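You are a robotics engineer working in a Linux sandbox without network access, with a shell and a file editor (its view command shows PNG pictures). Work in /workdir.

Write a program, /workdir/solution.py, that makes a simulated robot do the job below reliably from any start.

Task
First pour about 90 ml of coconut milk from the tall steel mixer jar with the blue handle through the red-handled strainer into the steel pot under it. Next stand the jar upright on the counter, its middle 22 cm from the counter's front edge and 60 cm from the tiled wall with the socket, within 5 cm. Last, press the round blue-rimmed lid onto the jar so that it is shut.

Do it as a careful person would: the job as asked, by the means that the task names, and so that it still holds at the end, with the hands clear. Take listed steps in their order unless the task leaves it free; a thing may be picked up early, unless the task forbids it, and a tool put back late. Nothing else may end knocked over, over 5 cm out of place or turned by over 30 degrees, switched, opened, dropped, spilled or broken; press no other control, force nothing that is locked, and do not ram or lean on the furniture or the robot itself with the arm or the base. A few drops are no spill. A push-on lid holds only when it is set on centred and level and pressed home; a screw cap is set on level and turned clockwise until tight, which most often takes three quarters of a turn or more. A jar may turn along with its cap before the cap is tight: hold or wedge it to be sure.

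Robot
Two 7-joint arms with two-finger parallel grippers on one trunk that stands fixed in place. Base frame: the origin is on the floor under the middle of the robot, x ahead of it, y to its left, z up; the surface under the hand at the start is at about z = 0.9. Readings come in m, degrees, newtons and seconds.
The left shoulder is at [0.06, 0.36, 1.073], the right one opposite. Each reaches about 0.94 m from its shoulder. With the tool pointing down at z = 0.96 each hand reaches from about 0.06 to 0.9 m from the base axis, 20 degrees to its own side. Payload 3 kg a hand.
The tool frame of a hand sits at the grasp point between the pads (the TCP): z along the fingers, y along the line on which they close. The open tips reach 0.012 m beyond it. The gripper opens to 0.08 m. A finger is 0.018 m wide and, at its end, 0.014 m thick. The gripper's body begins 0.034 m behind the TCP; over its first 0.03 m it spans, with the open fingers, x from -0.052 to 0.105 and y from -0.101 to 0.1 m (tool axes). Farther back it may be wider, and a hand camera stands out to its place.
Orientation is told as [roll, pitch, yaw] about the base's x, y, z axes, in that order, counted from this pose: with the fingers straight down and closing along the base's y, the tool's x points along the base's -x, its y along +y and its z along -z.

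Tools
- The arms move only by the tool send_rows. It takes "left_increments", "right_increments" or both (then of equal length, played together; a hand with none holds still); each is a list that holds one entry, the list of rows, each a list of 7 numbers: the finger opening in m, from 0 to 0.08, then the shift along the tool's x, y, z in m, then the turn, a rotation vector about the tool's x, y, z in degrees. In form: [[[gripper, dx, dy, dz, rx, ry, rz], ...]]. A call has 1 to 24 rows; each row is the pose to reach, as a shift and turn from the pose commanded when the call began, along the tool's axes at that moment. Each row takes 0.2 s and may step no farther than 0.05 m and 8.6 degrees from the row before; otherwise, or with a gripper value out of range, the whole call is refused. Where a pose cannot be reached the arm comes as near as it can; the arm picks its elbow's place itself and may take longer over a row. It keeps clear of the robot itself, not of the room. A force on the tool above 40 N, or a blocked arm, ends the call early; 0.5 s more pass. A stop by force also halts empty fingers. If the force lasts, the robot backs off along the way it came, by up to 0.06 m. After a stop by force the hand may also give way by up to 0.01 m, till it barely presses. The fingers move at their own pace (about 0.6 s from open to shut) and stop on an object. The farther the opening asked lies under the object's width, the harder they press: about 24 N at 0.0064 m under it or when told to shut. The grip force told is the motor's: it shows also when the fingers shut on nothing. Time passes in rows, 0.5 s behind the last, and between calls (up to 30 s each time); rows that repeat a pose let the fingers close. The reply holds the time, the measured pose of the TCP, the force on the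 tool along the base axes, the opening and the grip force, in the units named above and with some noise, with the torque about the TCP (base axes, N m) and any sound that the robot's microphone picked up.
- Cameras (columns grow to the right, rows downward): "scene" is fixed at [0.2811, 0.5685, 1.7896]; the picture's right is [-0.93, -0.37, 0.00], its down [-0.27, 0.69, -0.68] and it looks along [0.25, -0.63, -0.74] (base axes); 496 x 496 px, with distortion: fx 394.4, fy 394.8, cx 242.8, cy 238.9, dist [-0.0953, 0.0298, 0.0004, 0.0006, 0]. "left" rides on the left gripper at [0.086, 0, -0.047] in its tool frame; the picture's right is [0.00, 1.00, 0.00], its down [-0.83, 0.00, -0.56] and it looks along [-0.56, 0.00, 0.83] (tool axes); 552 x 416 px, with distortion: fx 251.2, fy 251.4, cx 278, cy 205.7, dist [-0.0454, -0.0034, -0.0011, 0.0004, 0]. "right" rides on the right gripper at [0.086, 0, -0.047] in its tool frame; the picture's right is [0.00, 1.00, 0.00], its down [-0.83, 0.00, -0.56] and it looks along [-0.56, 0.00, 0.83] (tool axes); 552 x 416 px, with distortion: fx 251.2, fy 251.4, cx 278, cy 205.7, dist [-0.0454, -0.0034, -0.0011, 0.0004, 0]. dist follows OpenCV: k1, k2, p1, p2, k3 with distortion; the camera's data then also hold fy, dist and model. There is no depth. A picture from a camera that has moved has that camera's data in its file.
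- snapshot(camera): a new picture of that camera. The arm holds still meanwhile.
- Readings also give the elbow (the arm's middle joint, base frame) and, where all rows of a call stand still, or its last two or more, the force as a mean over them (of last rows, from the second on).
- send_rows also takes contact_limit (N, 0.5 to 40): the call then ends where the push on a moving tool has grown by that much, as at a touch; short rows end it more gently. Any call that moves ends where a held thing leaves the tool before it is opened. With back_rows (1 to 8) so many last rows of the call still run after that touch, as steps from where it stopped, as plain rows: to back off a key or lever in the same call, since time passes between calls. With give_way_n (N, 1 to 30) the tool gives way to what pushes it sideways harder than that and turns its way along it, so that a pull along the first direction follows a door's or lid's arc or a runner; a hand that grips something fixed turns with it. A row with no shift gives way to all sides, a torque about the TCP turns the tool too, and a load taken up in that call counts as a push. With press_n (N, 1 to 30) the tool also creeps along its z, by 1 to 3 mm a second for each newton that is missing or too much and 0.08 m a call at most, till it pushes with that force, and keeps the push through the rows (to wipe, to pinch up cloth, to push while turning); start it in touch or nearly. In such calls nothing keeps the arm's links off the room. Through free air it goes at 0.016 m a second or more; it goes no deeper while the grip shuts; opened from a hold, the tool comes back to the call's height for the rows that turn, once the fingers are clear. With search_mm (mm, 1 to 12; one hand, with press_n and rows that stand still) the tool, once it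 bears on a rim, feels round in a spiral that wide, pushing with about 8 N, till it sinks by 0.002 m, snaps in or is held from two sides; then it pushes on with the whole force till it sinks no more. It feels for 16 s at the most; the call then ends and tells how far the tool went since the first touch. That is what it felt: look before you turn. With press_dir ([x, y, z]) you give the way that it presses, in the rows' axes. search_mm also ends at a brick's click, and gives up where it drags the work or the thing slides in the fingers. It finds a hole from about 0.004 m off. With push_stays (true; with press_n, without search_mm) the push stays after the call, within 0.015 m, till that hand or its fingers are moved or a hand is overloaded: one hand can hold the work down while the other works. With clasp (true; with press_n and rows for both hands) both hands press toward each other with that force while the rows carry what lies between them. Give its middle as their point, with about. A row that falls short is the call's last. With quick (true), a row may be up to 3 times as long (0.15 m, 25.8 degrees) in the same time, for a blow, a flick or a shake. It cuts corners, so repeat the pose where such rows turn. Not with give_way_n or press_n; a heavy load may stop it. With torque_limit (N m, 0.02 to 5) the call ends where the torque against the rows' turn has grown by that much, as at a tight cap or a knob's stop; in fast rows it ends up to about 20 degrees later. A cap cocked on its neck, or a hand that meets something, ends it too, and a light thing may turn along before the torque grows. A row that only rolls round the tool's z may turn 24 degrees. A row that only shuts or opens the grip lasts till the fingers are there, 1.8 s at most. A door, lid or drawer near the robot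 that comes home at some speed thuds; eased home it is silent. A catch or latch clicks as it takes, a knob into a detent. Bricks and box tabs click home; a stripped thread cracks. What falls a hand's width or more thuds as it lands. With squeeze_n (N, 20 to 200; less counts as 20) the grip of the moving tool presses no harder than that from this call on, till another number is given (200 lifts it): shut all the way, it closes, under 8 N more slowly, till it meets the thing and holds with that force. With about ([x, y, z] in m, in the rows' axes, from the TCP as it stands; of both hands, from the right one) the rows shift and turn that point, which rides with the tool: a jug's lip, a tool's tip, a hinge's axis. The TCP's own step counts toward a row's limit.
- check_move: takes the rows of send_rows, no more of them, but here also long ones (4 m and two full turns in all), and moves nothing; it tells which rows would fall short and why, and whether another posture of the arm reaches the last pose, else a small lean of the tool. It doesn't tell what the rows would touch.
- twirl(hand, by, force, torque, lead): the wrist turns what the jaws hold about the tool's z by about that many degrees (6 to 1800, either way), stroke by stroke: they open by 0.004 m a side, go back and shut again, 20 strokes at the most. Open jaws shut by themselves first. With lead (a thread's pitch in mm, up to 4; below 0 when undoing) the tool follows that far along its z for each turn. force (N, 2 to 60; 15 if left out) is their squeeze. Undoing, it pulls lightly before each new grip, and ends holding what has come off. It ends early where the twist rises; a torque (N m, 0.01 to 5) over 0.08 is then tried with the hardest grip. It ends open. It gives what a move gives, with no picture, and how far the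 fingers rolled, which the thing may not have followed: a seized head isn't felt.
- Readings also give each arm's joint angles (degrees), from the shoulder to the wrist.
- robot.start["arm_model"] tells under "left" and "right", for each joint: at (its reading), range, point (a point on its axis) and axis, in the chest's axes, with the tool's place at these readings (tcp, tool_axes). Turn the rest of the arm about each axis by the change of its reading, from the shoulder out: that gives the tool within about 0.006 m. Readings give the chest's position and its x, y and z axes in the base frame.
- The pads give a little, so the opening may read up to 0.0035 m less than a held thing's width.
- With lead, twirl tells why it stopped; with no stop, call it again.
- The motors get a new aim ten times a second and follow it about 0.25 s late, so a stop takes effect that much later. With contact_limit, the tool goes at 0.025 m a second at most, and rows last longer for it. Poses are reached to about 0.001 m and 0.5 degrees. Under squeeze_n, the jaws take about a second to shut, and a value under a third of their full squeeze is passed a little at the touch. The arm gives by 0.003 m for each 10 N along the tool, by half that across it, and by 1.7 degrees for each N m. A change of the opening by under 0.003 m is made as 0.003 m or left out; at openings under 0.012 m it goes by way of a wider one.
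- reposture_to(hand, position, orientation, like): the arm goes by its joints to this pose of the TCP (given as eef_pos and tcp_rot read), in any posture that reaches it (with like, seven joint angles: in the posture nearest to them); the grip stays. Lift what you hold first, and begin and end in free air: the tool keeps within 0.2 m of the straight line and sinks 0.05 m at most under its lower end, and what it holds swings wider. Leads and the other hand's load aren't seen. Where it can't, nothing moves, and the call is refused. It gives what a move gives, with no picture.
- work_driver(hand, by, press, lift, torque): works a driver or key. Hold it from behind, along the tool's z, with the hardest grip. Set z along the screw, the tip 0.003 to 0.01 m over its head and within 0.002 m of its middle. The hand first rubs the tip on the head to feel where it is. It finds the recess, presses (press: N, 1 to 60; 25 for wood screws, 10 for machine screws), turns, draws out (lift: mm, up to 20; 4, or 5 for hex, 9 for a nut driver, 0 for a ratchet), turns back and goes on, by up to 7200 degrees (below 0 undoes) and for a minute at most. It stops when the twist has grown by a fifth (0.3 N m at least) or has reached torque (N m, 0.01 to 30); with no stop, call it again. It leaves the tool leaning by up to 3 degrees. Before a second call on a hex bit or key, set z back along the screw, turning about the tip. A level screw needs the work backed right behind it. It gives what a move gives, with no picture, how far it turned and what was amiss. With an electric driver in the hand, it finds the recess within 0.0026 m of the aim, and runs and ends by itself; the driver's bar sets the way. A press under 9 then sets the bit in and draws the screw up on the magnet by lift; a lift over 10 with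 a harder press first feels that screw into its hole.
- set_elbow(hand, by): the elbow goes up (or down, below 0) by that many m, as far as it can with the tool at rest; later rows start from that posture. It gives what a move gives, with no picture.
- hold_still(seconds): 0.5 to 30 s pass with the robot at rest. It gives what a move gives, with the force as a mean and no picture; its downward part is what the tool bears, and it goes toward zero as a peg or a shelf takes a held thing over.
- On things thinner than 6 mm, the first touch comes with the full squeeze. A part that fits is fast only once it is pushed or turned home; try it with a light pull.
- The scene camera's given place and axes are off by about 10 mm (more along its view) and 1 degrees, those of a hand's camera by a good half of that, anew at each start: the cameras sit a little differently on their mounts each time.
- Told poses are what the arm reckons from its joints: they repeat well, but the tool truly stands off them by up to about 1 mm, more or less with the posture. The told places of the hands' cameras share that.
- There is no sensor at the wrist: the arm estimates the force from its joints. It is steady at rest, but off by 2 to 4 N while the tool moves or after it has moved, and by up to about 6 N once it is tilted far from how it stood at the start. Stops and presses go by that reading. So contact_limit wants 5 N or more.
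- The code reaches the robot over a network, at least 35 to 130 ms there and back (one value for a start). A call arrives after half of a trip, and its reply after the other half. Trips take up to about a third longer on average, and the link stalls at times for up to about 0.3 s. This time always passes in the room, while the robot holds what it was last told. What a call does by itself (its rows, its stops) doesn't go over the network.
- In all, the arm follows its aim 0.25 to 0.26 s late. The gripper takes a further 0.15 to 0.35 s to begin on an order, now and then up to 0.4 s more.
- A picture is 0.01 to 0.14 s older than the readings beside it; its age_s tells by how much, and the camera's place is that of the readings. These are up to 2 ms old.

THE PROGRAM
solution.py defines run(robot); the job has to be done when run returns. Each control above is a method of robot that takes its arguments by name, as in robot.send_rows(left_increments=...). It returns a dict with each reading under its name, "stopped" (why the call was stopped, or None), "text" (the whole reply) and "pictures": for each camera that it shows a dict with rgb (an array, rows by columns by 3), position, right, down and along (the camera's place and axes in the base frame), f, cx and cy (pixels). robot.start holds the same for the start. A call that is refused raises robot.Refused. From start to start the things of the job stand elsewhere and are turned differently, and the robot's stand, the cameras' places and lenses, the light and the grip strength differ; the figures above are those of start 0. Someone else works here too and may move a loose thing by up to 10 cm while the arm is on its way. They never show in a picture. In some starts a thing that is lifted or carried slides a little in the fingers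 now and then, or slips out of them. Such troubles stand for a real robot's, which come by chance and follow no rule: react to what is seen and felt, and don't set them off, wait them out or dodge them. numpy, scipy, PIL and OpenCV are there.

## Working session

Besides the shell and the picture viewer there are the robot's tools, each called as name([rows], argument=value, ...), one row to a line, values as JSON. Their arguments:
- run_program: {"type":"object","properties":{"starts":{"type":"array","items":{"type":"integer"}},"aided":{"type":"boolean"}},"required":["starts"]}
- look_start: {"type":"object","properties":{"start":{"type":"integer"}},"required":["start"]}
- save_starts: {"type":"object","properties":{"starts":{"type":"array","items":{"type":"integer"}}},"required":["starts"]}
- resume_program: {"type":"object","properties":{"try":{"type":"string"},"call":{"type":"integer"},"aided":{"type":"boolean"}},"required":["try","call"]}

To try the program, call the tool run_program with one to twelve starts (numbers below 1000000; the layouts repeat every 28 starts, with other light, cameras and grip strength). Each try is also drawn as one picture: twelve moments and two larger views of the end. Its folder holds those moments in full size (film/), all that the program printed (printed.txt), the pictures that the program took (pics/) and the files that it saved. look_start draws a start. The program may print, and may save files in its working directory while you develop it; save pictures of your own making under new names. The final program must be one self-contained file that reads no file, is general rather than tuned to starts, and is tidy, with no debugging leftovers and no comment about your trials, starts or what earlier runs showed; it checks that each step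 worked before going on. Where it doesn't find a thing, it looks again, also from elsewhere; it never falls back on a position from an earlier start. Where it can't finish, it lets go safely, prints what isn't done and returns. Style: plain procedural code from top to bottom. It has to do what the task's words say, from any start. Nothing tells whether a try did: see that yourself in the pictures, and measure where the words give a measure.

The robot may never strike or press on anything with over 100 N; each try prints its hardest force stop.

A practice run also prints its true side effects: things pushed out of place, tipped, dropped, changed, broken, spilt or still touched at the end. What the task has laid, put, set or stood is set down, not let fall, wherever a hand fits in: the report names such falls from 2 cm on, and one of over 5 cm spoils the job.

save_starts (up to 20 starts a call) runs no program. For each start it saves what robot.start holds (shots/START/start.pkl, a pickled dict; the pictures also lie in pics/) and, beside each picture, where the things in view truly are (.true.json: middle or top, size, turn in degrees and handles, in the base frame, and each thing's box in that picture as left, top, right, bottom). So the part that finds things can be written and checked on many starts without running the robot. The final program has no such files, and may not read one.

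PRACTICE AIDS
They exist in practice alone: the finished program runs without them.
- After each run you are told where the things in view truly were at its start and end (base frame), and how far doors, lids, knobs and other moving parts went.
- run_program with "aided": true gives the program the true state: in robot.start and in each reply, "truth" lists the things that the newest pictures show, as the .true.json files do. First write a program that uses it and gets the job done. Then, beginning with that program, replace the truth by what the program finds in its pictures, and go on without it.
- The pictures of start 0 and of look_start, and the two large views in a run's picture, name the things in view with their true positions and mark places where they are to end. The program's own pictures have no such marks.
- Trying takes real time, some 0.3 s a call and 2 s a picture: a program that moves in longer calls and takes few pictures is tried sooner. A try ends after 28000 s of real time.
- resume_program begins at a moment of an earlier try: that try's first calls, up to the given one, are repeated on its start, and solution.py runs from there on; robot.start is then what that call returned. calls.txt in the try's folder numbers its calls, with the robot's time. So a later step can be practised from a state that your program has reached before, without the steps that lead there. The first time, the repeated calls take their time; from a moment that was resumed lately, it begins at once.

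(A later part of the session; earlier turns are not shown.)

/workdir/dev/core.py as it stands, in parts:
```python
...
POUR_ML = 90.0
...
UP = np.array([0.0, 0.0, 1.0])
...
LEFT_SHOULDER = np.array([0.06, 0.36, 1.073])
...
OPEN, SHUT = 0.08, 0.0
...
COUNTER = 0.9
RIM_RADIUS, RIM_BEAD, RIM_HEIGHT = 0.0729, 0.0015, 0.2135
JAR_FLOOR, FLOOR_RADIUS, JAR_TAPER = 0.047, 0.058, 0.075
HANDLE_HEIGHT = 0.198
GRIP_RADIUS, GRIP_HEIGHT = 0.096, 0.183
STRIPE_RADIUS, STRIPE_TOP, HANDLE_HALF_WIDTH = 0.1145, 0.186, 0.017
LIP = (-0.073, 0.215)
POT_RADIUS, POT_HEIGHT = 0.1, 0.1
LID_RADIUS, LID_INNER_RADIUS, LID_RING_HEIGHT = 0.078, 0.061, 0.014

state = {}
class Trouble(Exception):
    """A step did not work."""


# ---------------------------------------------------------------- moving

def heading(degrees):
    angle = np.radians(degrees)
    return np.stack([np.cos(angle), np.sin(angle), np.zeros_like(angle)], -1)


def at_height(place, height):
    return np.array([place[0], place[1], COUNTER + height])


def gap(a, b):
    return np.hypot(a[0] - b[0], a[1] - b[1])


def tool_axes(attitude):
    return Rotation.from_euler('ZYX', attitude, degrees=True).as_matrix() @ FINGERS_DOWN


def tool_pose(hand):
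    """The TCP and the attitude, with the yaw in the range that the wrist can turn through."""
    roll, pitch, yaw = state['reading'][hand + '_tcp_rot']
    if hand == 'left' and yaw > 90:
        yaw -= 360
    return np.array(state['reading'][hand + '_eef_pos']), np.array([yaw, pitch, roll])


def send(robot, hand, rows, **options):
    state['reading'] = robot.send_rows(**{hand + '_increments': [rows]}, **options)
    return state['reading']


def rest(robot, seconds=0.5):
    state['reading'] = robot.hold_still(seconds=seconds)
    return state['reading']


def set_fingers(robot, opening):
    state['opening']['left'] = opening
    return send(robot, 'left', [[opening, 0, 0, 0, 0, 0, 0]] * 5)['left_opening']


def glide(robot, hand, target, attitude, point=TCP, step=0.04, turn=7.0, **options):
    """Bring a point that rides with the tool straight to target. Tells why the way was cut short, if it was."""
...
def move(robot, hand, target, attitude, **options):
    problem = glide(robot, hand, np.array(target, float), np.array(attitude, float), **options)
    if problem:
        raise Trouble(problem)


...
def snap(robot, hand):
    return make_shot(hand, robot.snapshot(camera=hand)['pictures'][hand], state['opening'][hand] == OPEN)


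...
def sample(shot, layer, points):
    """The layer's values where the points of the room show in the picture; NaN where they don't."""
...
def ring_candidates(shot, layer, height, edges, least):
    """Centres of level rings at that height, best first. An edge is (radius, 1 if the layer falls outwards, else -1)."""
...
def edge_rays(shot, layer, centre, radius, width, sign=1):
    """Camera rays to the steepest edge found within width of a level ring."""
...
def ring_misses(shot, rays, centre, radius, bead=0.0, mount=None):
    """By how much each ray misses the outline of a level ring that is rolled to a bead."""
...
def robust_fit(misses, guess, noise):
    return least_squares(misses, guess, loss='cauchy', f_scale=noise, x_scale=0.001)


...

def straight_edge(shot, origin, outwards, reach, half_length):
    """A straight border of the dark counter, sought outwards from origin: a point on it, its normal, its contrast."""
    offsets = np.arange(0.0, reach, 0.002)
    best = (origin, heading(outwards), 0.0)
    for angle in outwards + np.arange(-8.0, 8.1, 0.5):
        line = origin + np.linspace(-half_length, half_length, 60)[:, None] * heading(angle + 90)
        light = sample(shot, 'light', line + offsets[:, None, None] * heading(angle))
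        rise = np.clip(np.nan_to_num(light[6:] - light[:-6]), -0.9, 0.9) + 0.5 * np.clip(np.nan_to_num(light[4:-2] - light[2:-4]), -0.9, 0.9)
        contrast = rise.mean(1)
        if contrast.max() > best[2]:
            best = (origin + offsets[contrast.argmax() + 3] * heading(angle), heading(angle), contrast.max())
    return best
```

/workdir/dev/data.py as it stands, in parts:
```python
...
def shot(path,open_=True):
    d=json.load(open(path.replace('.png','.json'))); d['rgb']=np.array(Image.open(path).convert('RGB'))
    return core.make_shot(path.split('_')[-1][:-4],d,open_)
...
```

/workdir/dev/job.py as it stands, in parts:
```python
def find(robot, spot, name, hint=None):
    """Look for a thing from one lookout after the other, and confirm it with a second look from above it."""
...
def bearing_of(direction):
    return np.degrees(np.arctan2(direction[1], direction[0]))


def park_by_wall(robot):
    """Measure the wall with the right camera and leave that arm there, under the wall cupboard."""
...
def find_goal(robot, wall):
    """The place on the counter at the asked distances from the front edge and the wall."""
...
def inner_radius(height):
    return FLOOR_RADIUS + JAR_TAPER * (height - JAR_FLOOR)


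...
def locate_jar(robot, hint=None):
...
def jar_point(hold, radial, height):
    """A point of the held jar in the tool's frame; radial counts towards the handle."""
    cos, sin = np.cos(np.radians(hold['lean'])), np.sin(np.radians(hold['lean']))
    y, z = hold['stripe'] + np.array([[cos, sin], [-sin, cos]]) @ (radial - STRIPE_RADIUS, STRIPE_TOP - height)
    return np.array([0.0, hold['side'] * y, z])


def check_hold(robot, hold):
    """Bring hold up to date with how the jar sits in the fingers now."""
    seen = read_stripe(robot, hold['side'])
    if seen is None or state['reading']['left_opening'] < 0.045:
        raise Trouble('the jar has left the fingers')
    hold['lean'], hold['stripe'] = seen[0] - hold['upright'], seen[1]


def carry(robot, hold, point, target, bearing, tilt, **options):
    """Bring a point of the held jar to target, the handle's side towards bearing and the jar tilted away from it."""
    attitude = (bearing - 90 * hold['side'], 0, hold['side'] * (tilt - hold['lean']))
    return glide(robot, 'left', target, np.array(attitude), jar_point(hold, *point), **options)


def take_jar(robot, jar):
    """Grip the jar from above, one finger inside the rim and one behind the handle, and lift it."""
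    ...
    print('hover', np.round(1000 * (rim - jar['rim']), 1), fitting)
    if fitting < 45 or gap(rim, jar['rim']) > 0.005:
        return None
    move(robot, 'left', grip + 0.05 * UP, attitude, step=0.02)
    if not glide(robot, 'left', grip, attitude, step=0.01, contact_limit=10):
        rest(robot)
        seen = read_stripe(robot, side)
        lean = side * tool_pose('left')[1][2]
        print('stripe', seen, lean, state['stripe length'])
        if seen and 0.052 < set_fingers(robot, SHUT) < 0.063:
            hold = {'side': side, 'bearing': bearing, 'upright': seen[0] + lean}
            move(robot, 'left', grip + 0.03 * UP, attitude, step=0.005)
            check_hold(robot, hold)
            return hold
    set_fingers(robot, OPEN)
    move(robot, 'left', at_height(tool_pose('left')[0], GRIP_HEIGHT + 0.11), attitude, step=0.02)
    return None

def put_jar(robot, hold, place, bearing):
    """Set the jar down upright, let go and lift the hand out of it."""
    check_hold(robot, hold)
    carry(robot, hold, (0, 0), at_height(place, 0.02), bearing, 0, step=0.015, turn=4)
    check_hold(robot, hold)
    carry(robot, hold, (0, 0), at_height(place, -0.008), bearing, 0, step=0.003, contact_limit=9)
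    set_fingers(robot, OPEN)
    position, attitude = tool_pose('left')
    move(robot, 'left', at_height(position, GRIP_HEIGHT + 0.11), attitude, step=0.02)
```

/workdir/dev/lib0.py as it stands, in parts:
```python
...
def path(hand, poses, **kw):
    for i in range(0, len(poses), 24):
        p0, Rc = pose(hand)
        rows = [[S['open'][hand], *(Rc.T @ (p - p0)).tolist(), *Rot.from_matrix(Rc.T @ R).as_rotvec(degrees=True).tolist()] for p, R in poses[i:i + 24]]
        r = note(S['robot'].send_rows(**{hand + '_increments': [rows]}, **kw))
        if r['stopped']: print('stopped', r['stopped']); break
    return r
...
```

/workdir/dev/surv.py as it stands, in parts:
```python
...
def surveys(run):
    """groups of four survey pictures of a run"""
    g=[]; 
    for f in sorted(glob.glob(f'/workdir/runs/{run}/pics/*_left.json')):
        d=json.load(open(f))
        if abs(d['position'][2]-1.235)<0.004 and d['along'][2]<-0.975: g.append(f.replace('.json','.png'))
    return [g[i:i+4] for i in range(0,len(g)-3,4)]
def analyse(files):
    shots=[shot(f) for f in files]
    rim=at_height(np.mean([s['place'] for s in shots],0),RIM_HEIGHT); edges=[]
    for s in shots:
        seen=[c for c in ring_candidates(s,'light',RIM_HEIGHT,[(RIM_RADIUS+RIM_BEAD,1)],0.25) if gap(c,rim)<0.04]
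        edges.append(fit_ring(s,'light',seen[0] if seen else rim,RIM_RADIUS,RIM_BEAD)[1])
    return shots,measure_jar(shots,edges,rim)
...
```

```bash
cd /workdir/dev; python3 - <<'E'
s=open('core.py').read()
s=s.replace("JAR_FLOOR, FLOOR_RADIUS, JAR_TAPER = 0.047, 0.058, 0.075","JAR_FLOOR, JAR_HEIGHT, FLOOR_RADIUS, JAR_TAPER = 0.0445, 0.215, 0.0576, 0.082")
s=s.replace("= 0.1145, 0.186, 0.017","= 0.1113, 0.186, 0.017").replace("LIP = (-0.073, 0.215)","LIP, FOOT = (-0.073, JAR_HEIGHT), (0.0, 0.0)")
s=s.replace("LID_RADIUS, LID_INNER_RADIUS, LID_RING_HEIGHT = 0.078, 0.061, 0.014","LID_RADIUS, LID_INNER_RADIUS, LID_RING_HEIGHT = 0.078, 0.061, 0.012\nKNOB_HEIGHT, LID_SEAT = 0.041, 0.207")
i=s.index("def straight_edge")
s=s[:i]+'''def straight_edge(shot, origin, outwards, reach, half_length):
    """A straight border of the dark counter, sought outwards from origin: a point on it, its normal, its contrast."""
    along = np.linspace(-half_length, half_length, 80)

    def light(point, angle, offsets):
        return sample(shot, 'light', point + along[:, None] * heading(angle + 90) + offsets[:, None, None] * heading(angle))

    offsets, angles = np.arange(0.0, reach, 0.002), outwards + np.arange(-8.0, 8.1, 1.0)
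    strips = np.array([light(origin, angle, offsets) for angle in angles])
    contrast = np.clip(np.nan_to_num(strips[:, 6:] - strips[:, :-6]), -0.9, 0.9).mean(2)
    which, where = np.unravel_index(contrast.argmax(), contrast.shape)
    point, angle = origin + offsets[where + 3] * heading(angles[which]), angles[which]
    offsets = np.arange(-0.016, 0.016, 0.0005)
    rise = np.nan_to_num(ndimage.gaussian_filter1d(light(point, angle, offsets), 3, axis=0, order=1, mode='nearest'))
    found, weight = offsets[rise.argmax(0)], rise.max(0) > 0.5 * np.median(rise.max(0))
    shift, slope = robust_fit(lambda line: weight * (line[0] + line[1] * along - found), np.zeros(2), 0.001).x
    return point + shift * heading(angle), heading(angle - np.degrees(slope)), contrast.max()
'''
open('core.py','w').write(s)
s=open('job.py').read()
s=s.replace("(0, 0), at_height","FOOT, at_height")
s=s.replace("        print('stripe', seen, lean, state['stripe length'])\n","")
open('job.py','w').write(s)
E
cat > t10.py <<'E'
from surv import *
np.set_printoptions(precision=3,suppress=True)
fs=sorted(glob.glob('../runs/017_start14/pics/*.png'))
analyse(surveys('017_start14')[0])
for f in fs[3:14]:
    s=shot(f); print(f[-14:],s['place'])
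    if 'right' in f: print(straight_edge(s,np.array([0.42,-0.5,0.9]),-90,0.4,0.13))
    elif s['place'][1]>0.4: print(straight_edge(s,np.array([0.45,0.58,0.9]),180,0.4,0.14)); E=f
print(E)
E
python3 t10.py
cat > job2.py <<'E'


# ---------------------------------------------------------------- pouring

def volume_at_level(level):
    low, high = FLOOR_RADIUS, inner_radius(level)
    return 1e6 * np.pi * (level - JAR_FLOOR) * (low * low + low * high + high * high) / 3


def tilt_that_keeps(volume):
    """The tilt at which the milk's surface is level with the lip when that much is left in the jar."""
    tilts = np.arange(86.0, 40.0, -0.1)
    angles = np.radians(tilts)[:, None]
    heights, step = np.linspace(JAR_FLOOR, JAR_HEIGHT, 400, retstep=True)
    radii = inner_radius(heights)
    depths = np.clip(radii - radii[-1] + (JAR_HEIGHT - heights) / np.tan(angles), 0, 2 * radii)
    arcs = np.arccos(1 - depths / radii)
    kept = 1e6 * step * (radii ** 2 * (arcs - np.sin(arcs) * np.cos(arcs))).sum(1)
    return np.interp(volume, kept, tilts)


def jar_tilt(hold):
    return np.degrees(np.arccos(-tool_axes(tool_pose('left')[1] + (0, 0, hold['lean']))[2, 2]))


def tilt_to(robot, hold, goal):
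    """Creep up to that tilt about the lip and stay till the milk has run out, whatever the jar does in the fingers."""
    settled = 0
    for _ in range(30):
        check_hold(robot, hold)
        missing = goal - jar_tilt(hold)
        print('   tilt %.2f lean %.2f' % (jar_tilt(hold), hold['lean']), np.round(1000 * hold['stripe'], 1), state['stripe length']) if 0 else None
        if missing > 0.15:
            by = min(missing * 0.7, 3.0)
            count = int(np.ceil(by / 0.3))
            rows = [[SHUT, 0, 0, 0, -by * (k + 1) / count, 0, 0] for k in range(count)]
            if send(robot, 'left', rows, about=jar_point(hold, *LIP).tolist())['stopped']:
                return
            settled = 0
        elif settled == 3:
            return
        else:
            settled += 1
        rest(robot, 4.0 if settled else 0.5)


def pour(robot, hold, pot, volume, keep):
    """Carry the jar to the pot, pour till keep is left in it, and bring it back out, nearly upright."""
    onset = tilt_that_keeps(volume)
    steep = min(onset - 7, 70)
    sag = JAR_HEIGHT * np.cos(np.radians(steep + 4))

    def stations():
        bearing = bearing_of(pot - LEFT_SHOULDER)
        return [(at_height(pot - back * heading(bearing), height), bearing, tilt) for back, height, tilt in (
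            (0.36, 0.31, 30), (0.2, 0.155 + sag, steep - 2), (0.018, 0.14 + sag, steep), (0.018, 0.11 + sag, onset - 4))]

    problem = carry(robot, hold, LIP, *stations()[0], step=0.025, turn=4)
    rings = [ring for ring in ring_candidates(snap(robot, 'left'), 'light', POT_HEIGHT, [(POT_RADIUS, 1)], 0.35)
             if gap(ring, pot) < 0.13]
    print('pot again', np.round(rings[0] - pot, 3) if rings else None)
    if problem or not rings:
        return
    pot = rings[0]
    passed = []
    for station in stations():
        check_hold(robot, hold)
        passed.append(station)
        problem = carry(robot, hold, LIP, *station, step=0.025, turn=4)
        print(problem, round(hold['lean'], 1), np.round(1000 * hold['stripe'], 1), state['stripe length'], end='; ')
        if problem:
            break
    else:
        tilt_to(robot, hold, tilt_that_keeps(keep))
        print('\nTILT goal %.2f got %.2f lean %.2f' % (tilt_that_keeps(keep), jar_tilt(hold), hold['lean']), np.round(1000 * hold['stripe'], 1), state['stripe length'], state['reading']['left_joint angles'])
        carry(robot, hold, LIP, *passed.pop(), turn=2)
        rest(robot, 2.0)
    for station in reversed(passed):
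        carry(robot, hold, LIP, *station, step=0.025, turn=4)
        check_hold(robot, hold)


def clear_hand(robot):
    """Open the fingers and take the hand straight up, above the jar's height."""
    set_fingers(robot, OPEN)
    position, attitude = tool_pose('left')
    glide(robot, 'left', at_height(position, max(position[2] - COUNTER, 0.33)), attitude, step=0.02)


def stand_at(robot, hold, place):
    carry(robot, hold, FOOT, at_height(place, 0.12), -30, 0, step=0.025, turn=4)
    put_jar(robot, hold, place, -30)


def strain_milk(robot, jar, goal):
    """Pour the asked amount and set the jar down at the goal. The levels before and after tell how much went."""
    full = volume = volume_at_level(jar['level'])
    keep = full - POUR_ML
    for _ in range(6):
        pot = find(robot, spot_pot, 'pot with the strainer')
        place, poured = jar['rim'], False
        try:
            hold = take_jar(robot, jar)
            if hold and hold['side'] < 0:
                carry(robot, hold, FOOT, at_height(place, 0.03), -110, 0, step=0.01, turn=4)
                put_jar(robot, hold, place, -110)
            elif hold:
                carry(robot, hold, FOOT, at_height(place, 0.12), hold['bearing'], 0, step=0.02)
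                poured = True
                pour(robot, hold, pot, volume, keep)
                place = goal
                stand_at(robot, hold, goal)
        except Slipped as trouble:
            print('SLIPPED', trouble)
            clear_hand(robot)
        jar = locate_jar(robot, at_height(place, RIM_HEIGHT))
        volume = volume_at_level(jar['level'])
        print('LEVEL', np.round(1000 * state['level fit'], 2), 'poured %.1f of %.1f' % (full - volume, full))
        if poured and full - volume > POUR_ML - 11:
            return jar
    raise Trouble('only about %.0f ml were poured' % max(full - volume, 0))


def stand_jar(robot, jar, goal):
    for _ in range(4):
        if gap(jar['rim'], goal) < 0.02:
            return jar
        place = jar['rim']
        try:
            hold = take_jar(robot, jar)
            if hold:
                bearing = -30 if hold['side'] > 0 else -110
                carry(robot, hold, FOOT, at_height(place, 0.12), hold['bearing'], 0, step=0.02)
                carry(robot, hold, FOOT, at_height(goal, 0.12), bearing, 0, step=0.025, turn=4)
                place = goal
                put_jar(robot, hold, goal, bearing)
        except Slipped:
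            clear_hand(robot)
        jar = locate_jar(robot, at_height(place, RIM_HEIGHT))
    raise Trouble('the jar does not stand at its place')


# ---------------------------------------------------------------- the lid

def fit_lid(shot, centre):
    """The centre and the lean (a rotation) of the lid's ring, from close by. None if it isn't there."""
    def levelled(values):
        back = Rotation.from_rotvec([*values[3:], 0]).inv().as_matrix()
        return dict(shot, place=back @ (shot['place'] - values[:3]), axes=back @ shot['axes'])

    values = np.r_[centre, 0, 0]
    for width in (0.02, 0.012, 0.006, 0.003):
        rays = edge_rays(levelled(values), 'blue', np.zeros(3), LID_RADIUS, width)
        if len(rays) < 30:
            return None
        fit = robust_fit(lambda guess: ring_misses(levelled(guess), rays, np.zeros(3), LID_RADIUS), values, width / 8)
        values = fit.x
    if np.sum(np.abs(fit.fun) < 0.001) < 60:
        return None
    return values[:3], Rotation.from_rotvec([*values[3:], 0])


def take_lid(robot, lid, attitude):
    """Grip the lid by its knob and lift it. Tells where it lay, or None if it wasn't got."""
    for height in (0.2, 0.085):
        move(robot, 'left', at_height(lid, height), attitude, step=0.03)
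        rest(robot)
        seen = fit_lid(snap(robot, 'left'), at_height(lid, LID_RING_HEIGHT))
        print('lid', seen and (np.round(seen[0], 4), np.round(seen[1].as_rotvec(degrees=True), 1)))
        if seen is None:
            return None
        lid = seen[0]
    if glide(robot, 'left', at_height(lid, KNOB_HEIGHT), attitude, step=0.005, contact_limit=8):
        return None
    if not 0.028 < set_fingers(robot, SHUT) < 0.04:
        return None
    glide(robot, 'left', at_height(lid, KNOB_HEIGHT + 0.03), attitude, step=0.006)
    return lid


def bring_lid(robot, place, base, **options):
    """See how the lid sits in the fingers and bring it level to place, its underside at that height."""
    rest(robot)
    position, attitude = tool_pose('left')
    axes = tool_axes(attitude)
    seen = fit_lid(snap(robot, 'left'), position + axes @ (0, 0, KNOB_HEIGHT - LID_RING_HEIGHT))
    if seen is None or state['reading']['left_opening'] < 0.015:
        raise Slipped('the lid has left the fingers')
    print('held', np.round(1000 * axes.T @ (seen[0] - position), 1), np.round(seen[1].as_rotvec(degrees=True), 1))
    level = (seen[1].inv() * Rotation.from_euler('ZYX', attitude, degrees=True)).as_euler('ZYX', degrees=True)
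    return glide(robot, 'left', at_height(place, base + LID_RING_HEIGHT), level, axes.T @ (seen[0] - position), **options)


def press_home(robot):
    """Push straight down, harder and harder, till the lid is heard to snap."""
    down = (tool_axes(tool_pose('left')[1]).T @ -UP).tolist()
    for force in (12, 22, 30):
        reply = send(robot, 'left', [[SHUT, 0, 0, 0, 0, 0, 0]] * 10, press_n=force, press_dir=down)
        print('press', force, reply['left_eef_pos'], reply.get('heard'), reply['stopped'])
        if 'snap' in str(reply.get('heard')):
            return True
    return False


def shut_jar(robot, jar, goal):
    lid = None
    for _ in range(5):
        lid = find(robot, spot_lid, 'lid', lid)
        attitude = np.array([-45.0, 0, 0])
        lay = take_lid(robot, lid, attitude)
        if lay is None:
            clear_hand(robot)
            continue
        lid = lay
        try:
            bring_lid(robot, lid, LID_SEAT + 0.06, step=0.03)
            bring_lid(robot, jar['rim'], LID_SEAT + 0.05, step=0.03)
            bring_lid(robot, jar['rim'], LID_SEAT + 0.018, step=0.01)
            heard = 'snap' in str(bring_lid(robot, jar['rim'], LID_SEAT - 0.003, step=0.002, contact_limit=6) and state['reading'].get('heard'))
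            print('touch', state['reading']['left_eef_pos'])
            if heard or press_home(robot):
                clear_hand(robot)
                return
            bring_lid(robot, jar['rim'], LID_SEAT + 0.05, step=0.01)
            bring_lid(robot, lid, LID_SEAT + 0.05, step=0.03)
            bring_lid(robot, lid, 0.02, step=0.03)
            bring_lid(robot, lid, -0.005, step=0.003, contact_limit=6)
        except Slipped as trouble:
            print('SLIPPED', trouble)
        clear_hand(robot)
        jar = stand_jar(robot, locate_jar(robot, jar['rim']), goal)
    raise Trouble('the lid would not snap on')


def run(robot):
    state.update(reading=robot.start, opening={'left': OPEN, 'right': OPEN}, mount={'left': np.zeros(6), 'right': np.zeros(6)})
    wall = park_by_wall(robot)
    jar = locate_jar(robot)
    print('LEVEL', np.round(1000 * state['level fit'], 2))
    goal = find_goal(robot, wall) - 0.01 * heading(-30.0)
    jar = strain_milk(robot, jar, goal)
    jar = stand_jar(robot, jar, goal)
    shut_jar(robot, jar, goal)
E
sed -i "s/raise Trouble('the jar has left the fingers')/raise Slipped('the jar has left the fingers')/" job.py
python3 - <<'E'
s=open('/workdir/dev/core.py').read()
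s=s.replace('''    """A step did not work."""
''','''    """A step did not work."""


class Slipped(Trouble):
    """What the hand carried is no longer in it."""
''')
open('/workdir/dev/core.py','w').write(s)
E
cat core.py job.py job2.py > ../solution.py; python3 -c "
import sys; sys.path.insert(0,'..'); import solution as s; print(s.volume_at_level(0.058), s.tilt_that_keeps(55))"
```

```text
/004_right.png [ 0.33 -0.27  1.24]
(array([ 0.42, -0.71,  0.9 ]), array([-0., -1.,  0.]), np.float32(0.8831569))
/008_right.png [ 0.301 -0.49   1.22 ]
(array([ 0.42 , -0.705,  0.9  ]), array([ 0.001, -1.   ,  0.   ]), np.float32(0.89934456))
s/013_left.png [0.33 0.1  1.42]
s/016_left.png [0.364 0.017 1.349]
s/020_left.png [ 0.418 -0.049  1.234]
s/023_left.png [0.363 0.047 1.234]
s/027_left.png [0.433 0.018 1.234]
s/030_left.png [ 0.342 -0.045  1.235]
s/036_left.png [0.362 0.45  1.379]
(array([0.212, 0.588, 0.9  ]), array([-1.   ,  0.001,  0.   ]), np.float32(0.70747316))
s/039_left.png [0.329 0.1   1.42 ]
s/043_left.png [0.543 0.232 1.349]
../runs/017_start14/pics/036_left.png
143.43279835844746 80.48314631652218
```

run_program(starts=[3,19], aided=true)

```text
start 3: the program ran to its end; ended at 559 s after 379 calls; force stops 0; side effects: none; picture: runs/018_start3/film.png
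truly, at the start (base frame, m): mixer jar middle [0.477, -0.005, 1.008], turned 165.0 degrees; steel pot middle [0.863, 0.161, 0.95], turned -90.0 degrees; black granite counter top [0.75, 0.1, 0.9], turned -90.0 degrees; steel tumbler middle [0.694, -0.287, 0.953], turned -90.0 degrees; mixer speed dial middle [0.874, -0.156, 0.989], turned to -0.0 degrees (shut 0.0, open 105.0); mixer jar lid middle [0.41, 0.2, 0.925], turned -90.0 degrees; jar safety pin middle [0.942, -0.17, 1.079], slid to -0.0 (shut 0.0, open 0.004); chilli paste bowl middle [0.585, 0.297, 0.918], turned -90.0 degrees
truly, at the end (base frame, m): mixer jar middle [0.492, -0.093, 1.008], turned -30.0 degrees; steel pot middle [0.863, 0.161, 0.95], turned -90.0 degrees; black granite counter top [0.75, 0.1, 0.9], turned -90.0 degrees; mixer jar lid middle [0.47, -0.08, 1.132], turned -90.0 degrees; socket switch middle [0.532, -0.68, 1.109], turned to 8.0 degrees (shut -8.0, open 8.0); peeled garlic clove middle [0.56, -0.429, 0.908]; garlic bowl middle [0.57, -0.43, 0.912], turned -90.0 degrees; peeled garlic clove middle [0.58, -0.431, 0.908]; mixer plug middle [0.61, -0.673, 1.11], turned 180.0 degrees; top right counter unit drawer middle [0.503, -0.445, 0.779], slid to 0.0 (shut 0.0, open 0.475); steel tumbler middle [0.694, -0.287, 0.953], turned -90.0 degrees
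truly, parts that move: mixer speed dial turns from 0 (shut) to 105 (open) degrees: -0 at the start, -0 to -0 on the way, -0 at the end; jar safety pin slides from 0 (shut) to 4 (open) mm: -0 at the start, -0 to -0 on the way, -0 at the end; socket switch turns from -8 (shut) to 8 (open) degrees: 8 at the start, 8 to 8 on the way, 8 at the end; mixer reset button slides from 0 (shut) to 3 (open) mm: -0 at the start, -0 to -0 on the way, -0 at the end; mixer coupler turns from 0 (shut) to 360 (open) degrees: -0 at the start, -0 to -0 on the way, -0 at the end; top right counter unit drawer slides from 0 (shut) to 475 (open) mm: 0 at the start, 0 to 0 on the way, 0 at the end
LEVEL [60.36 58.75 -0.44 -0.29]
hover [-0.1 -0.1 -0.3] 95
LEVEL [ 6.038e+01  5.876e+01 -3.900e-01  4.000e-02] poured -0.2 of 169.1
hover [ 0.3  0.7 -0.5] 99
pot again [0.    0.002 0.   ]
None 0.5 [18. -2.] 100.0; None 0.5 [17.6 -1.5] 100.0; None 0.8 [18.  -3.5] 99.0; None 0.5 [17.6 -2.5] 99.5; 
TILT goal 79.15 got 79.16 lean 0.06 [17.4 -0.5] 99.5 [-135.5, -49.8, 134.4, 60.2, 103.7, 8.5, -161.4]
LEVEL [53.59 58.23 -0.16 -0.25] poured 73.2 of 169.1
hover [-1.9 -0.2 -3.4] 85
pot again [0. 0. 0.]
None 4.2 [17.   4.5] 101.5; None 4.2 [16.7  3.5] 101.0; None 3.8 [16.6  3. ] 100.5; None 3.8 [17.2  3.5] 102.0; 
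TILT goal 79.15 got 79.26 lean 3.76 [16.7  3. ] 100.5 [-134.1, -47.6, 134.7, 64.6, 94.5, 9.1, -153.9]
LEVEL [53.6  58.24 -0.35 -0.37] poured 73.0 of 169.1
hover [-1.6 -0.2 -3.3] 77
pot again [0.002 0.002 0.   ]
None 2.9 [18.1 -0.5] 100.5; None 3.0 [17.1 -1. ] 101.5; None 2.9 [17. -2.] 99.0; None 2.9 [16.6 -1. ] 101.5; 
TILT goal 79.15 got 79.23 lean 2.93 [17.3 -2. ] 100.5 [-134.4, -49.0, 133.9, 63.0, 96.2, 9.0, -154.6]
LEVEL [52.95 58.25 -0.38 -0.46] poured 80.0 of 169.1
lid (array([0.408 , 0.2022, 0.9165]), array([-0.9,  0.2,  0. ]))
lid (array([0.4086, 0.2014, 0.9129]), array([-0.5, -0.2,  0. ]))
held [-0.8  0.1 29.3] [-0.1 -0.7  0. ]
SLIPPED the lid has left the fingers
lid (array([0.408 , 0.2023, 0.9162]), array([-1. ,  0.1,  0. ]))
lid (array([0.4086, 0.2014, 0.9126]), array([-0.4, -0.2,  0. ]))
held [-1.2 -0.3 28.9] [-0.9 -0.1  0. ]
held [-0.9 -1.1 29.8] [-0.3 -0.2  0. ]
held [-1.1 -0.3 29.5] [0.3 0.9 0. ]
held [-0.7  0.1 29.8] [-0.2 -0.1  0. ]
touch [0.4685, -0.0789, 1.1493]
press 12 [0.4685, -0.0788, 1.149] None None
press 22 [0.4682, -0.0786, 1.1481] snap None

start 19: the program crashed; ended at 137 s after 98 calls; force stops 0; side effects: none; picture: runs/018_start19/film.png
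truly, at the start (base frame, m): mixer jar middle [0.429, -0.1, 1.008], turned 0.0 degrees; steel pot middle [0.813, 0.061, 0.95], turned -90.0 degrees; black granite counter top [0.7, 0.0, 0.9], turned -90.0 degrees; steel tumbler middle [0.644, -0.387, 0.953], turned -90.0 degrees; chilli paste bowl middle [0.535, 0.197, 0.918], turned -90.0 degrees; mixer jar lid middle [0.36, 0.1, 0.925], turned -90.0 degrees; mixer speed dial middle [0.824, -0.256, 0.989], turned to -0.0 degrees (shut 0.0, open 105.0); peeled garlic clove middle [0.51, -0.528, 0.908]
truly, at the end (base frame, m): mixer jar middle [0.443, -0.21, 1.008], turned -30.0 degrees; steel pot middle [0.813, 0.061, 0.95], turned -90.0 degrees; steel tumbler middle [0.644, -0.387, 0.953], turned -90.0 degrees; mixer plug middle [0.56, -0.773, 1.11], turned 180.0 degrees; peeled garlic clove middle [0.51, -0.528, 0.908]; garlic bowl middle [0.52, -0.53, 0.912], turned -90.0 degrees; peeled garlic clove middle [0.53, -0.531, 0.908]; mixer speed dial middle [0.824, -0.256, 0.989], turned to -0.0 degrees (shut 0.0, open 105.0); jar safety pin middle [0.892, -0.27, 1.079], slid to -0.0 (shut 0.0, open 0.004); mixer cord middle [0.797, -0.423, 0.918]; strainer middle [0.747, 0.006, 0.976], turned -139.0 degrees; mixer reset button middle [0.89, -0.196, 0.986], slid to -0.0 (shut 0.0, open 0.003); mixer jar lid middle [0.36, 0.1, 0.925], turned -90.0 degrees
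truly, parts that move: mixer speed dial turns from 0 (shut) to 105 (open) degrees: -0 at the start, -0 to -0 on the way, -0 at the end; socket switch turns from -8 (shut) to 8 (open) degrees: 8 at the start, 8 to 8 on the way, 8 at the end; jar safety pin slides from 0 (shut) to 4 (open) mm: -0 at the start, -0 to -0 on the way, -0 at the end; mixer reset button slides from 0 (shut) to 3 (open) mm: -0 at the start, -0 to -0 on the way, -0 at the end; mixer coupler turns from 0 (shut) to 360 (open) degrees: -0 at the start, -0 to -0 on the way, -0 at the end
LEVEL [57.89 58.68 -0.15 -0.1 ]
hover [-1.1 -1.8 -3.1] 83
pot again [0.002 0.    0.   ]
None 4.7 [17. -2.] 98.5; None 4.7 [17.3 -1.5] 98.5; None 3.6 [16.9 -0.5] 99.0; None 3.2 [16.9 -0.5] 98.5; 
TILT goal 80.65 got 80.53 lean 2.33 [17.1 -0.5] 96.5 [26.3, 35.1, -14.4, 78.9, -35.7, -15.2, -48.7]
Traceback (most recent call last):
  File "solution.py", line 715, in run
    jar = strain_milk(robot, jar, goal)
  File "solution.py", line 586, in strain_milk
    stand_at(robot, hold, goal)
    ~~~~~~~~^^^^^^^^^^^^^^^^^^^
  File "solution.py", line 566, in stand_at
    put_jar(robot, hold, place, -30)
    ~~~~~~~^^^^^^^^^^^^^^^^^^^^^^^^^
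  File "solution.py", line 474, in put_jar
    move(robot, 'left', at_height(position, GRIP_HEIGHT + 0.11), attitude, step=0.02)
    ~~~~^^^^^^^^^^^^^^^^^^^^^^^^^^^^^^^^^^^^^^^^^^^^^^^^^^^^^^^^^^^^^^^^^^^^^^^^^^^^^
  File "solution.py", line 117, in move
    raise Trouble(problem)
<run_path>.Trouble: the pose is out of reach
```

```bash
cd /workdir; wc dev/core.py dev/job.py dev/job2.py; cat dev/core.py
```

```text
  269  1525 12092 dev/core.py
  205  1234  9978 dev/job.py
  243  1211 10764 dev/job2.py
  717  3970 32834 total
"""Strain coconut milk from the mixer jar into the pot, stand the jar on the counter and shut it.

The right hand only measures the wall and then keeps out of the way. The left hand does the work.
Lengths are in m, angles in degrees, volumes in ml. A tool attitude is (yaw, pitch, roll).
"""
import cv2
import numpy as np
from scipy import ndimage
from scipy.optimize import least_squares
from scipy.spatial.transform import Rotation

# The job.
POUR_ML = 90.0
FROM_EDGE, FROM_WALL = 0.22, 0.60

# The robot.
UP = np.array([0.0, 0.0, 1.0])
TCP = np.zeros(3)
HAND_CAMERA = np.array([0.086, 0.0, -0.047])
LEFT_SHOULDER = np.array([0.06, 0.36, 1.073])
FINGERS_DOWN = np.diag([-1.0, 1.0, -1.0])
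OPEN, SHUT = 0.08, 0.0

# The things. Heights count from the counter.
COUNTER = 0.9
RIM_RADIUS, RIM_BEAD, RIM_HEIGHT = 0.0729, 0.0015, 0.2135
JAR_FLOOR, JAR_HEIGHT, FLOOR_RADIUS, JAR_TAPER = 0.0445, 0.215, 0.0576, 0.082
HANDLE_HEIGHT = 0.198
GRIP_RADIUS, GRIP_HEIGHT = 0.096, 0.183
STRIPE_RADIUS, STRIPE_TOP, HANDLE_HALF_WIDTH = 0.1113, 0.186, 0.017
LIP, FOOT = (-0.073, JAR_HEIGHT), (0.0, 0.0)
POT_RADIUS, POT_HEIGHT = 0.1, 0.1
LID_RADIUS, LID_INNER_RADIUS, LID_RING_HEIGHT = 0.078, 0.061, 0.012
KNOB_HEIGHT, LID_SEAT = 0.041, 0.207

state = {}


class Trouble(Exception):
    """A step did not work."""


class Slipped(Trouble):
    """What the hand carried is no longer in it."""


# ---------------------------------------------------------------- moving

def heading(degrees):
    angle = np.radians(degrees)
    return np.stack([np.cos(angle), np.sin(angle), np.zeros_like(angle)], -1)


def at_height(place, height):
    return np.array([place[0], place[1], COUNTER + height])


def gap(a, b):
    return np.hypot(a[0] - b[0], a[1] - b[1])


def tool_axes(attitude):
    return Rotation.from_euler('ZYX', attitude, degrees=True).as_matrix() @ FINGERS_DOWN


def tool_pose(hand):
    """The TCP and the attitude, with the yaw in the range that the wrist can turn through."""
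    roll, pitch, yaw = state['reading'][hand + '_tcp_rot']
    if hand == 'left' and yaw > 90:
        yaw -= 360
    return np.array(state['reading'][hand + '_eef_pos']), np.array([yaw, pitch, roll])


def send(robot, hand, rows, **options):
    state['reading'] = robot.send_rows(**{hand + '_increments': [rows]}, **options)
    return state['reading']


def rest(robot, seconds=0.5):
    state['reading'] = robot.hold_still(seconds=seconds)
    return state['reading']


def set_fingers(robot, opening):
    state['opening']['left'] = opening
    return send(robot, 'left', [[opening, 0, 0, 0, 0, 0, 0]] * 5)['left_opening']


def glide(robot, hand, target, attitude, point=TCP, step=0.04, turn=7.0, **options):
    """Bring a point that rides with the tool straight to target. Tells why the way was cut short, if it was."""
    position, first = tool_pose(hand)
    start = position + tool_axes(first) @ point
    swing = np.linalg.norm(attitude - first)
    way = np.linalg.norm(target - start) + np.radians(swing) * np.linalg.norm(point)
    count = int(np.ceil(max(way / step, swing / turn, 1)))
    for shares in np.array_split(np.arange(1, count + 1) / count, int(np.ceil(count / 24))):
        position, now = tool_pose(hand)
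        back = tool_axes(now).T
        rows = []
        for share in shares:
            axes = tool_axes(first + share * (attitude - first))
            shift = back @ (start + share * (target - start) - axes @ point - position)
            rotation = Rotation.from_matrix(back @ axes).as_rotvec(degrees=True)
            rows.append([state['opening'][hand], *shift.tolist(), *rotation.tolist()])
        reply = send(robot, hand, rows, **options)
        if reply['stopped']:
            return reply['stopped']
    position, now = tool_pose(hand)
    if np.linalg.norm(position + tool_axes(now) @ point - target) > 0.015 or np.abs(now - attitude).max() > 5:
        return 'the pose is out of reach'
    return None


def move(robot, hand, target, attitude, **options):
    problem = glide(robot, hand, np.array(target, float), np.array(attitude, float), **options)
    if problem:
        raise Trouble(problem)


# ---------------------------------------------------------------- pictures

def make_shot(camera, picture, fingers_open):
    """A picture as layers of brightness, blueness and redness, without the open fingers."""
    rgb = cv2.GaussianBlur(np.asarray(picture['rgb'], np.float32), (0, 0), 0.7) + 8
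    rgb /= np.median(rgb / rgb.mean(2, keepdims=True), axis=(0, 1))
    if fingers_open:
        rows, columns = np.indices(rgb.shape[:2])
        rgb[(rows > picture['cy'] + 65) & (np.abs(columns - picture['cx']) > 70)] = np.nan
    red, green, blue = np.moveaxis(rgb, 2, 0)
    total = red + green + blue
    return {'camera': camera, 'lens': picture, 'place': np.array(picture['position'], float),
            'axes': np.array([picture['right'], picture['down'], picture['along']], float).T,
            'light': np.log(total), 'blue': (2 * blue - red - green) / total, 'red': 2 * (red - green) / total}


def snap(robot, hand):
    return make_shot(hand, robot.snapshot(camera=hand)['pictures'][hand], state['opening'][hand] == OPEN)


def look(robot, hand, eye, attitude):
    move(robot, hand, eye, attitude, point=HAND_CAMERA)
    rest(robot)
    return snap(robot, hand)


def camera_pose(shot, mount=None):
    """The camera's place and axes, corrected by how it sits on its mount (shift and rotation vector)."""
    mount = state['mount'][shot['camera']] if mount is None else mount
    return shot['place'] + shot['axes'] @ mount[:3], shot['axes'] @ Rotation.from_rotvec(mount[3:]).as_matrix()


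def sample(shot, layer, points):
    """The layer's values where the points of the room show in the picture; NaN where they don't."""
    place, axes = camera_pose(shot)
    x, y, depth = np.moveaxis((points - place) @ axes, -1, 0)
    x, y = x / np.maximum(depth, 1e-3), y / np.maximum(depth, 1e-3)
    lens = shot['lens']
    k1, k2, p1, p2, k3 = lens['dist']
    r2 = x * x + y * y
    bend = 1 + r2 * (k1 + r2 * (k2 + r2 * k3))
    column = lens['cx'] + lens['f'] * (x * bend + 2 * p1 * x * y + p2 * (r2 + 2 * x * x))
    row = lens['cy'] + lens['fy'] * (y * bend + 2 * p2 * x * y + p1 * (r2 + 2 * y * y))
    return ndimage.map_coordinates(shot[layer], [row, np.where(r2 < 2.6, column, -9)], order=1, cval=np.nan)


def ring_candidates(shot, layer, height, edges, least):
    """Centres of level rings at that height, best first. An edge is (radius, 1 if the layer falls outwards, else -1)."""
    step = 0.002
    grid = np.stack(np.meshgrid(np.arange(0.1, 1.2, step), np.arange(-0.6, 0.8, step), [COUNTER + height],
                                indexing='ij'), -1)[:, :, 0]
    slope = np.nan_to_num(np.gradient(ndimage.gaussian_filter(sample(shot, layer, grid), 1.0)))
    slope /= np.hypot(*slope) + 0.03
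    offset = np.mgrid[-56:57, -56:57] * step
    distance = np.hypot(*offset) + 1e-9
    weight = 0
    for radius, sign in edges:
        band = np.exp(-0.5 * ((distance - radius) / 0.0025) ** 2)
        weight = weight - sign * band / band.sum() / len(edges)
    score = sum(cv2.filter2D(along, -1, weight * part / distance, borderType=cv2.BORDER_CONSTANT)
                for along, part in zip(slope, offset))
    peaks = np.nonzero((score == ndimage.maximum_filter(score, 21)) & (score > least))
    return grid[peaks][np.argsort(-score[peaks])]


def edge_rays(shot, layer, centre, radius, width, sign=1):
    """Camera rays to the steepest edge found within width of a level ring."""
    outwards = heading(np.arange(0.0, 360.0, 2.0))
    radii, step = np.linspace(radius - width, radius + width, 61, retstep=True)
    values = sample(shot, layer, centre + radii[:, None] * outwards[:, None])
    fall = -sign * ndimage.gaussian_filter1d(np.exp(values), 0.0005 / step, axis=1, order=1, mode='nearest')
    fall[np.isnan(fall).any(1)] = 0
    best = np.clip(fall.argmax(1), 1, len(radii) - 2)
    before, peak, after = (fall[np.arange(len(fall)), best + k] for k in (-1, 0, 1))
    found = radii[best] + step * 0.5 * (before - after) / np.minimum(before - 2 * peak + after, -1e-9)
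    clear = (peak > before) & (peak > after) & (peak > 0.25 * np.median(peak))
    place, axes = camera_pose(shot)
    return ((centre + found[:, None] * outwards - place) @ axes)[clear]


def ring_misses(shot, rays, centre, radius, bead=0.0, mount=None):
    """By how much each ray misses the outline of a level ring that is rolled to a bead."""
    place, axes = camera_pose(shot, mount)
    rays = rays @ axes.T
    slant = rays[:, :2] / rays[:, 2:]
    offset = place[:2] + slant * (centre[2] - place[2]) - centre[:2]
    distance = np.hypot(*offset.T)
    return distance - radius - bead * np.hypot(1, (slant * offset).sum(1) / distance)


def robust_fit(misses, guess, noise):
    return least_squares(misses, guess, loss='cauchy', f_scale=noise, x_scale=0.001)


def fit_ring(shot, layer, centre, radius, bead=0.0):
    """The centre of a ring of known size from one picture, its edge rays, and how many of them fit."""
    for width in (0.012, 0.006, 0.003):
        rays = edge_rays(shot, layer, centre, radius + bead, width)
        if len(rays) < 30:
            return centre, rays, 0
        fit = robust_fit(lambda guess: ring_misses(shot, rays, guess, radius, bead), centre, width / 8)
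        centre = fit.x
    return centre, rays, np.sum(np.abs(fit.fun) < 0.001)


def handle_bearing(shots, layer, centre, inner, outer):
    """The direction in which a coloured level handle stands out from centre, and how clearly it shows."""
    angles = np.arange(0.0, 360.0, 0.5)
    points = centre + np.linspace(inner, outer, 8)[:, None, None] * heading(angles)
    colour = np.nan_to_num(np.fmin.reduce([sample(shot, layer, points) for shot in shots])).mean(0)
    broad = ndimage.uniform_filter1d(colour, 10, mode='wrap')
    best = ndimage.uniform_filter1d(colour, 36, mode='wrap').argmax()
    near = np.arange(best - 40, best + 41)
    weight = np.clip(2 * colour[near % len(angles)] / (broad.max() + 1e-9) - 0.5, 1e-9, 1)
    return np.average(near, weights=weight) * 0.5, broad.max()


# ---------------------------------------------------------------- finding things

def spot_jar(shot):
    return [centre for centre in ring_candidates(shot, 'light', RIM_HEIGHT, [(RIM_RADIUS + RIM_BEAD, 1)], 0.4)
            if handle_bearing([shot], 'blue', at_height(centre, HANDLE_HEIGHT), 0.09, 0.115)[1] > 0.3]


def spot_pot(shot):
    return [centre for centre in ring_candidates(shot, 'light', POT_HEIGHT, [(POT_RADIUS, 1)], 0.4)
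            if handle_bearing([shot], 'red', centre + 0.01 * UP, 0.14, 0.18)[1] > 0.5]


def spot_lid(shot, base=0.0):
    return list(ring_candidates(shot, 'blue', base + LID_RING_HEIGHT, [(LID_RADIUS, 1), (LID_INNER_RADIUS, -1)], 0.35))


def straight_edge(shot, origin, outwards, reach, half_length):
    """A straight border of the dark counter, sought outwards from origin: a point on it, its normal, its contrast."""
    along = np.linspace(-half_length, half_length, 80)

    def light(point, angle, offsets):
        return sample(shot, 'light', point + along[:, None] * heading(angle + 90) + offsets[:, None, None] * heading(angle))

    offsets, angles = np.arange(0.0, reach, 0.002), outwards + np.arange(-8.0, 8.1, 1.0)
    strips = np.array([light(origin, angle, offsets) for angle in angles])
    contrast = np.clip(np.nan_to_num(strips[:, 6:] - strips[:, :-6]), -0.9, 0.9).mean(2)
    which, where = np.unravel_index(contrast.argmax(), contrast.shape)
    point, angle = origin + offsets[where + 3] * heading(angles[which]), angles[which]
    offsets = np.arange(-0.016, 0.016, 0.0005)
    rise = np.nan_to_num(ndimage.gaussian_filter1d(light(point, angle, offsets), 3, axis=0, order=1, mode='nearest'))
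    found, weight = offsets[rise.argmax(0)], rise.max(0) > 0.5 * np.median(rise.max(0))
    shift, slope = robust_fit(lambda line: weight * (line[0] + line[1] * along - found), np.zeros(2), 0.001).x
    return point + shift * heading(angle), heading(angle - np.degrees(slope)), contrast.max()
```

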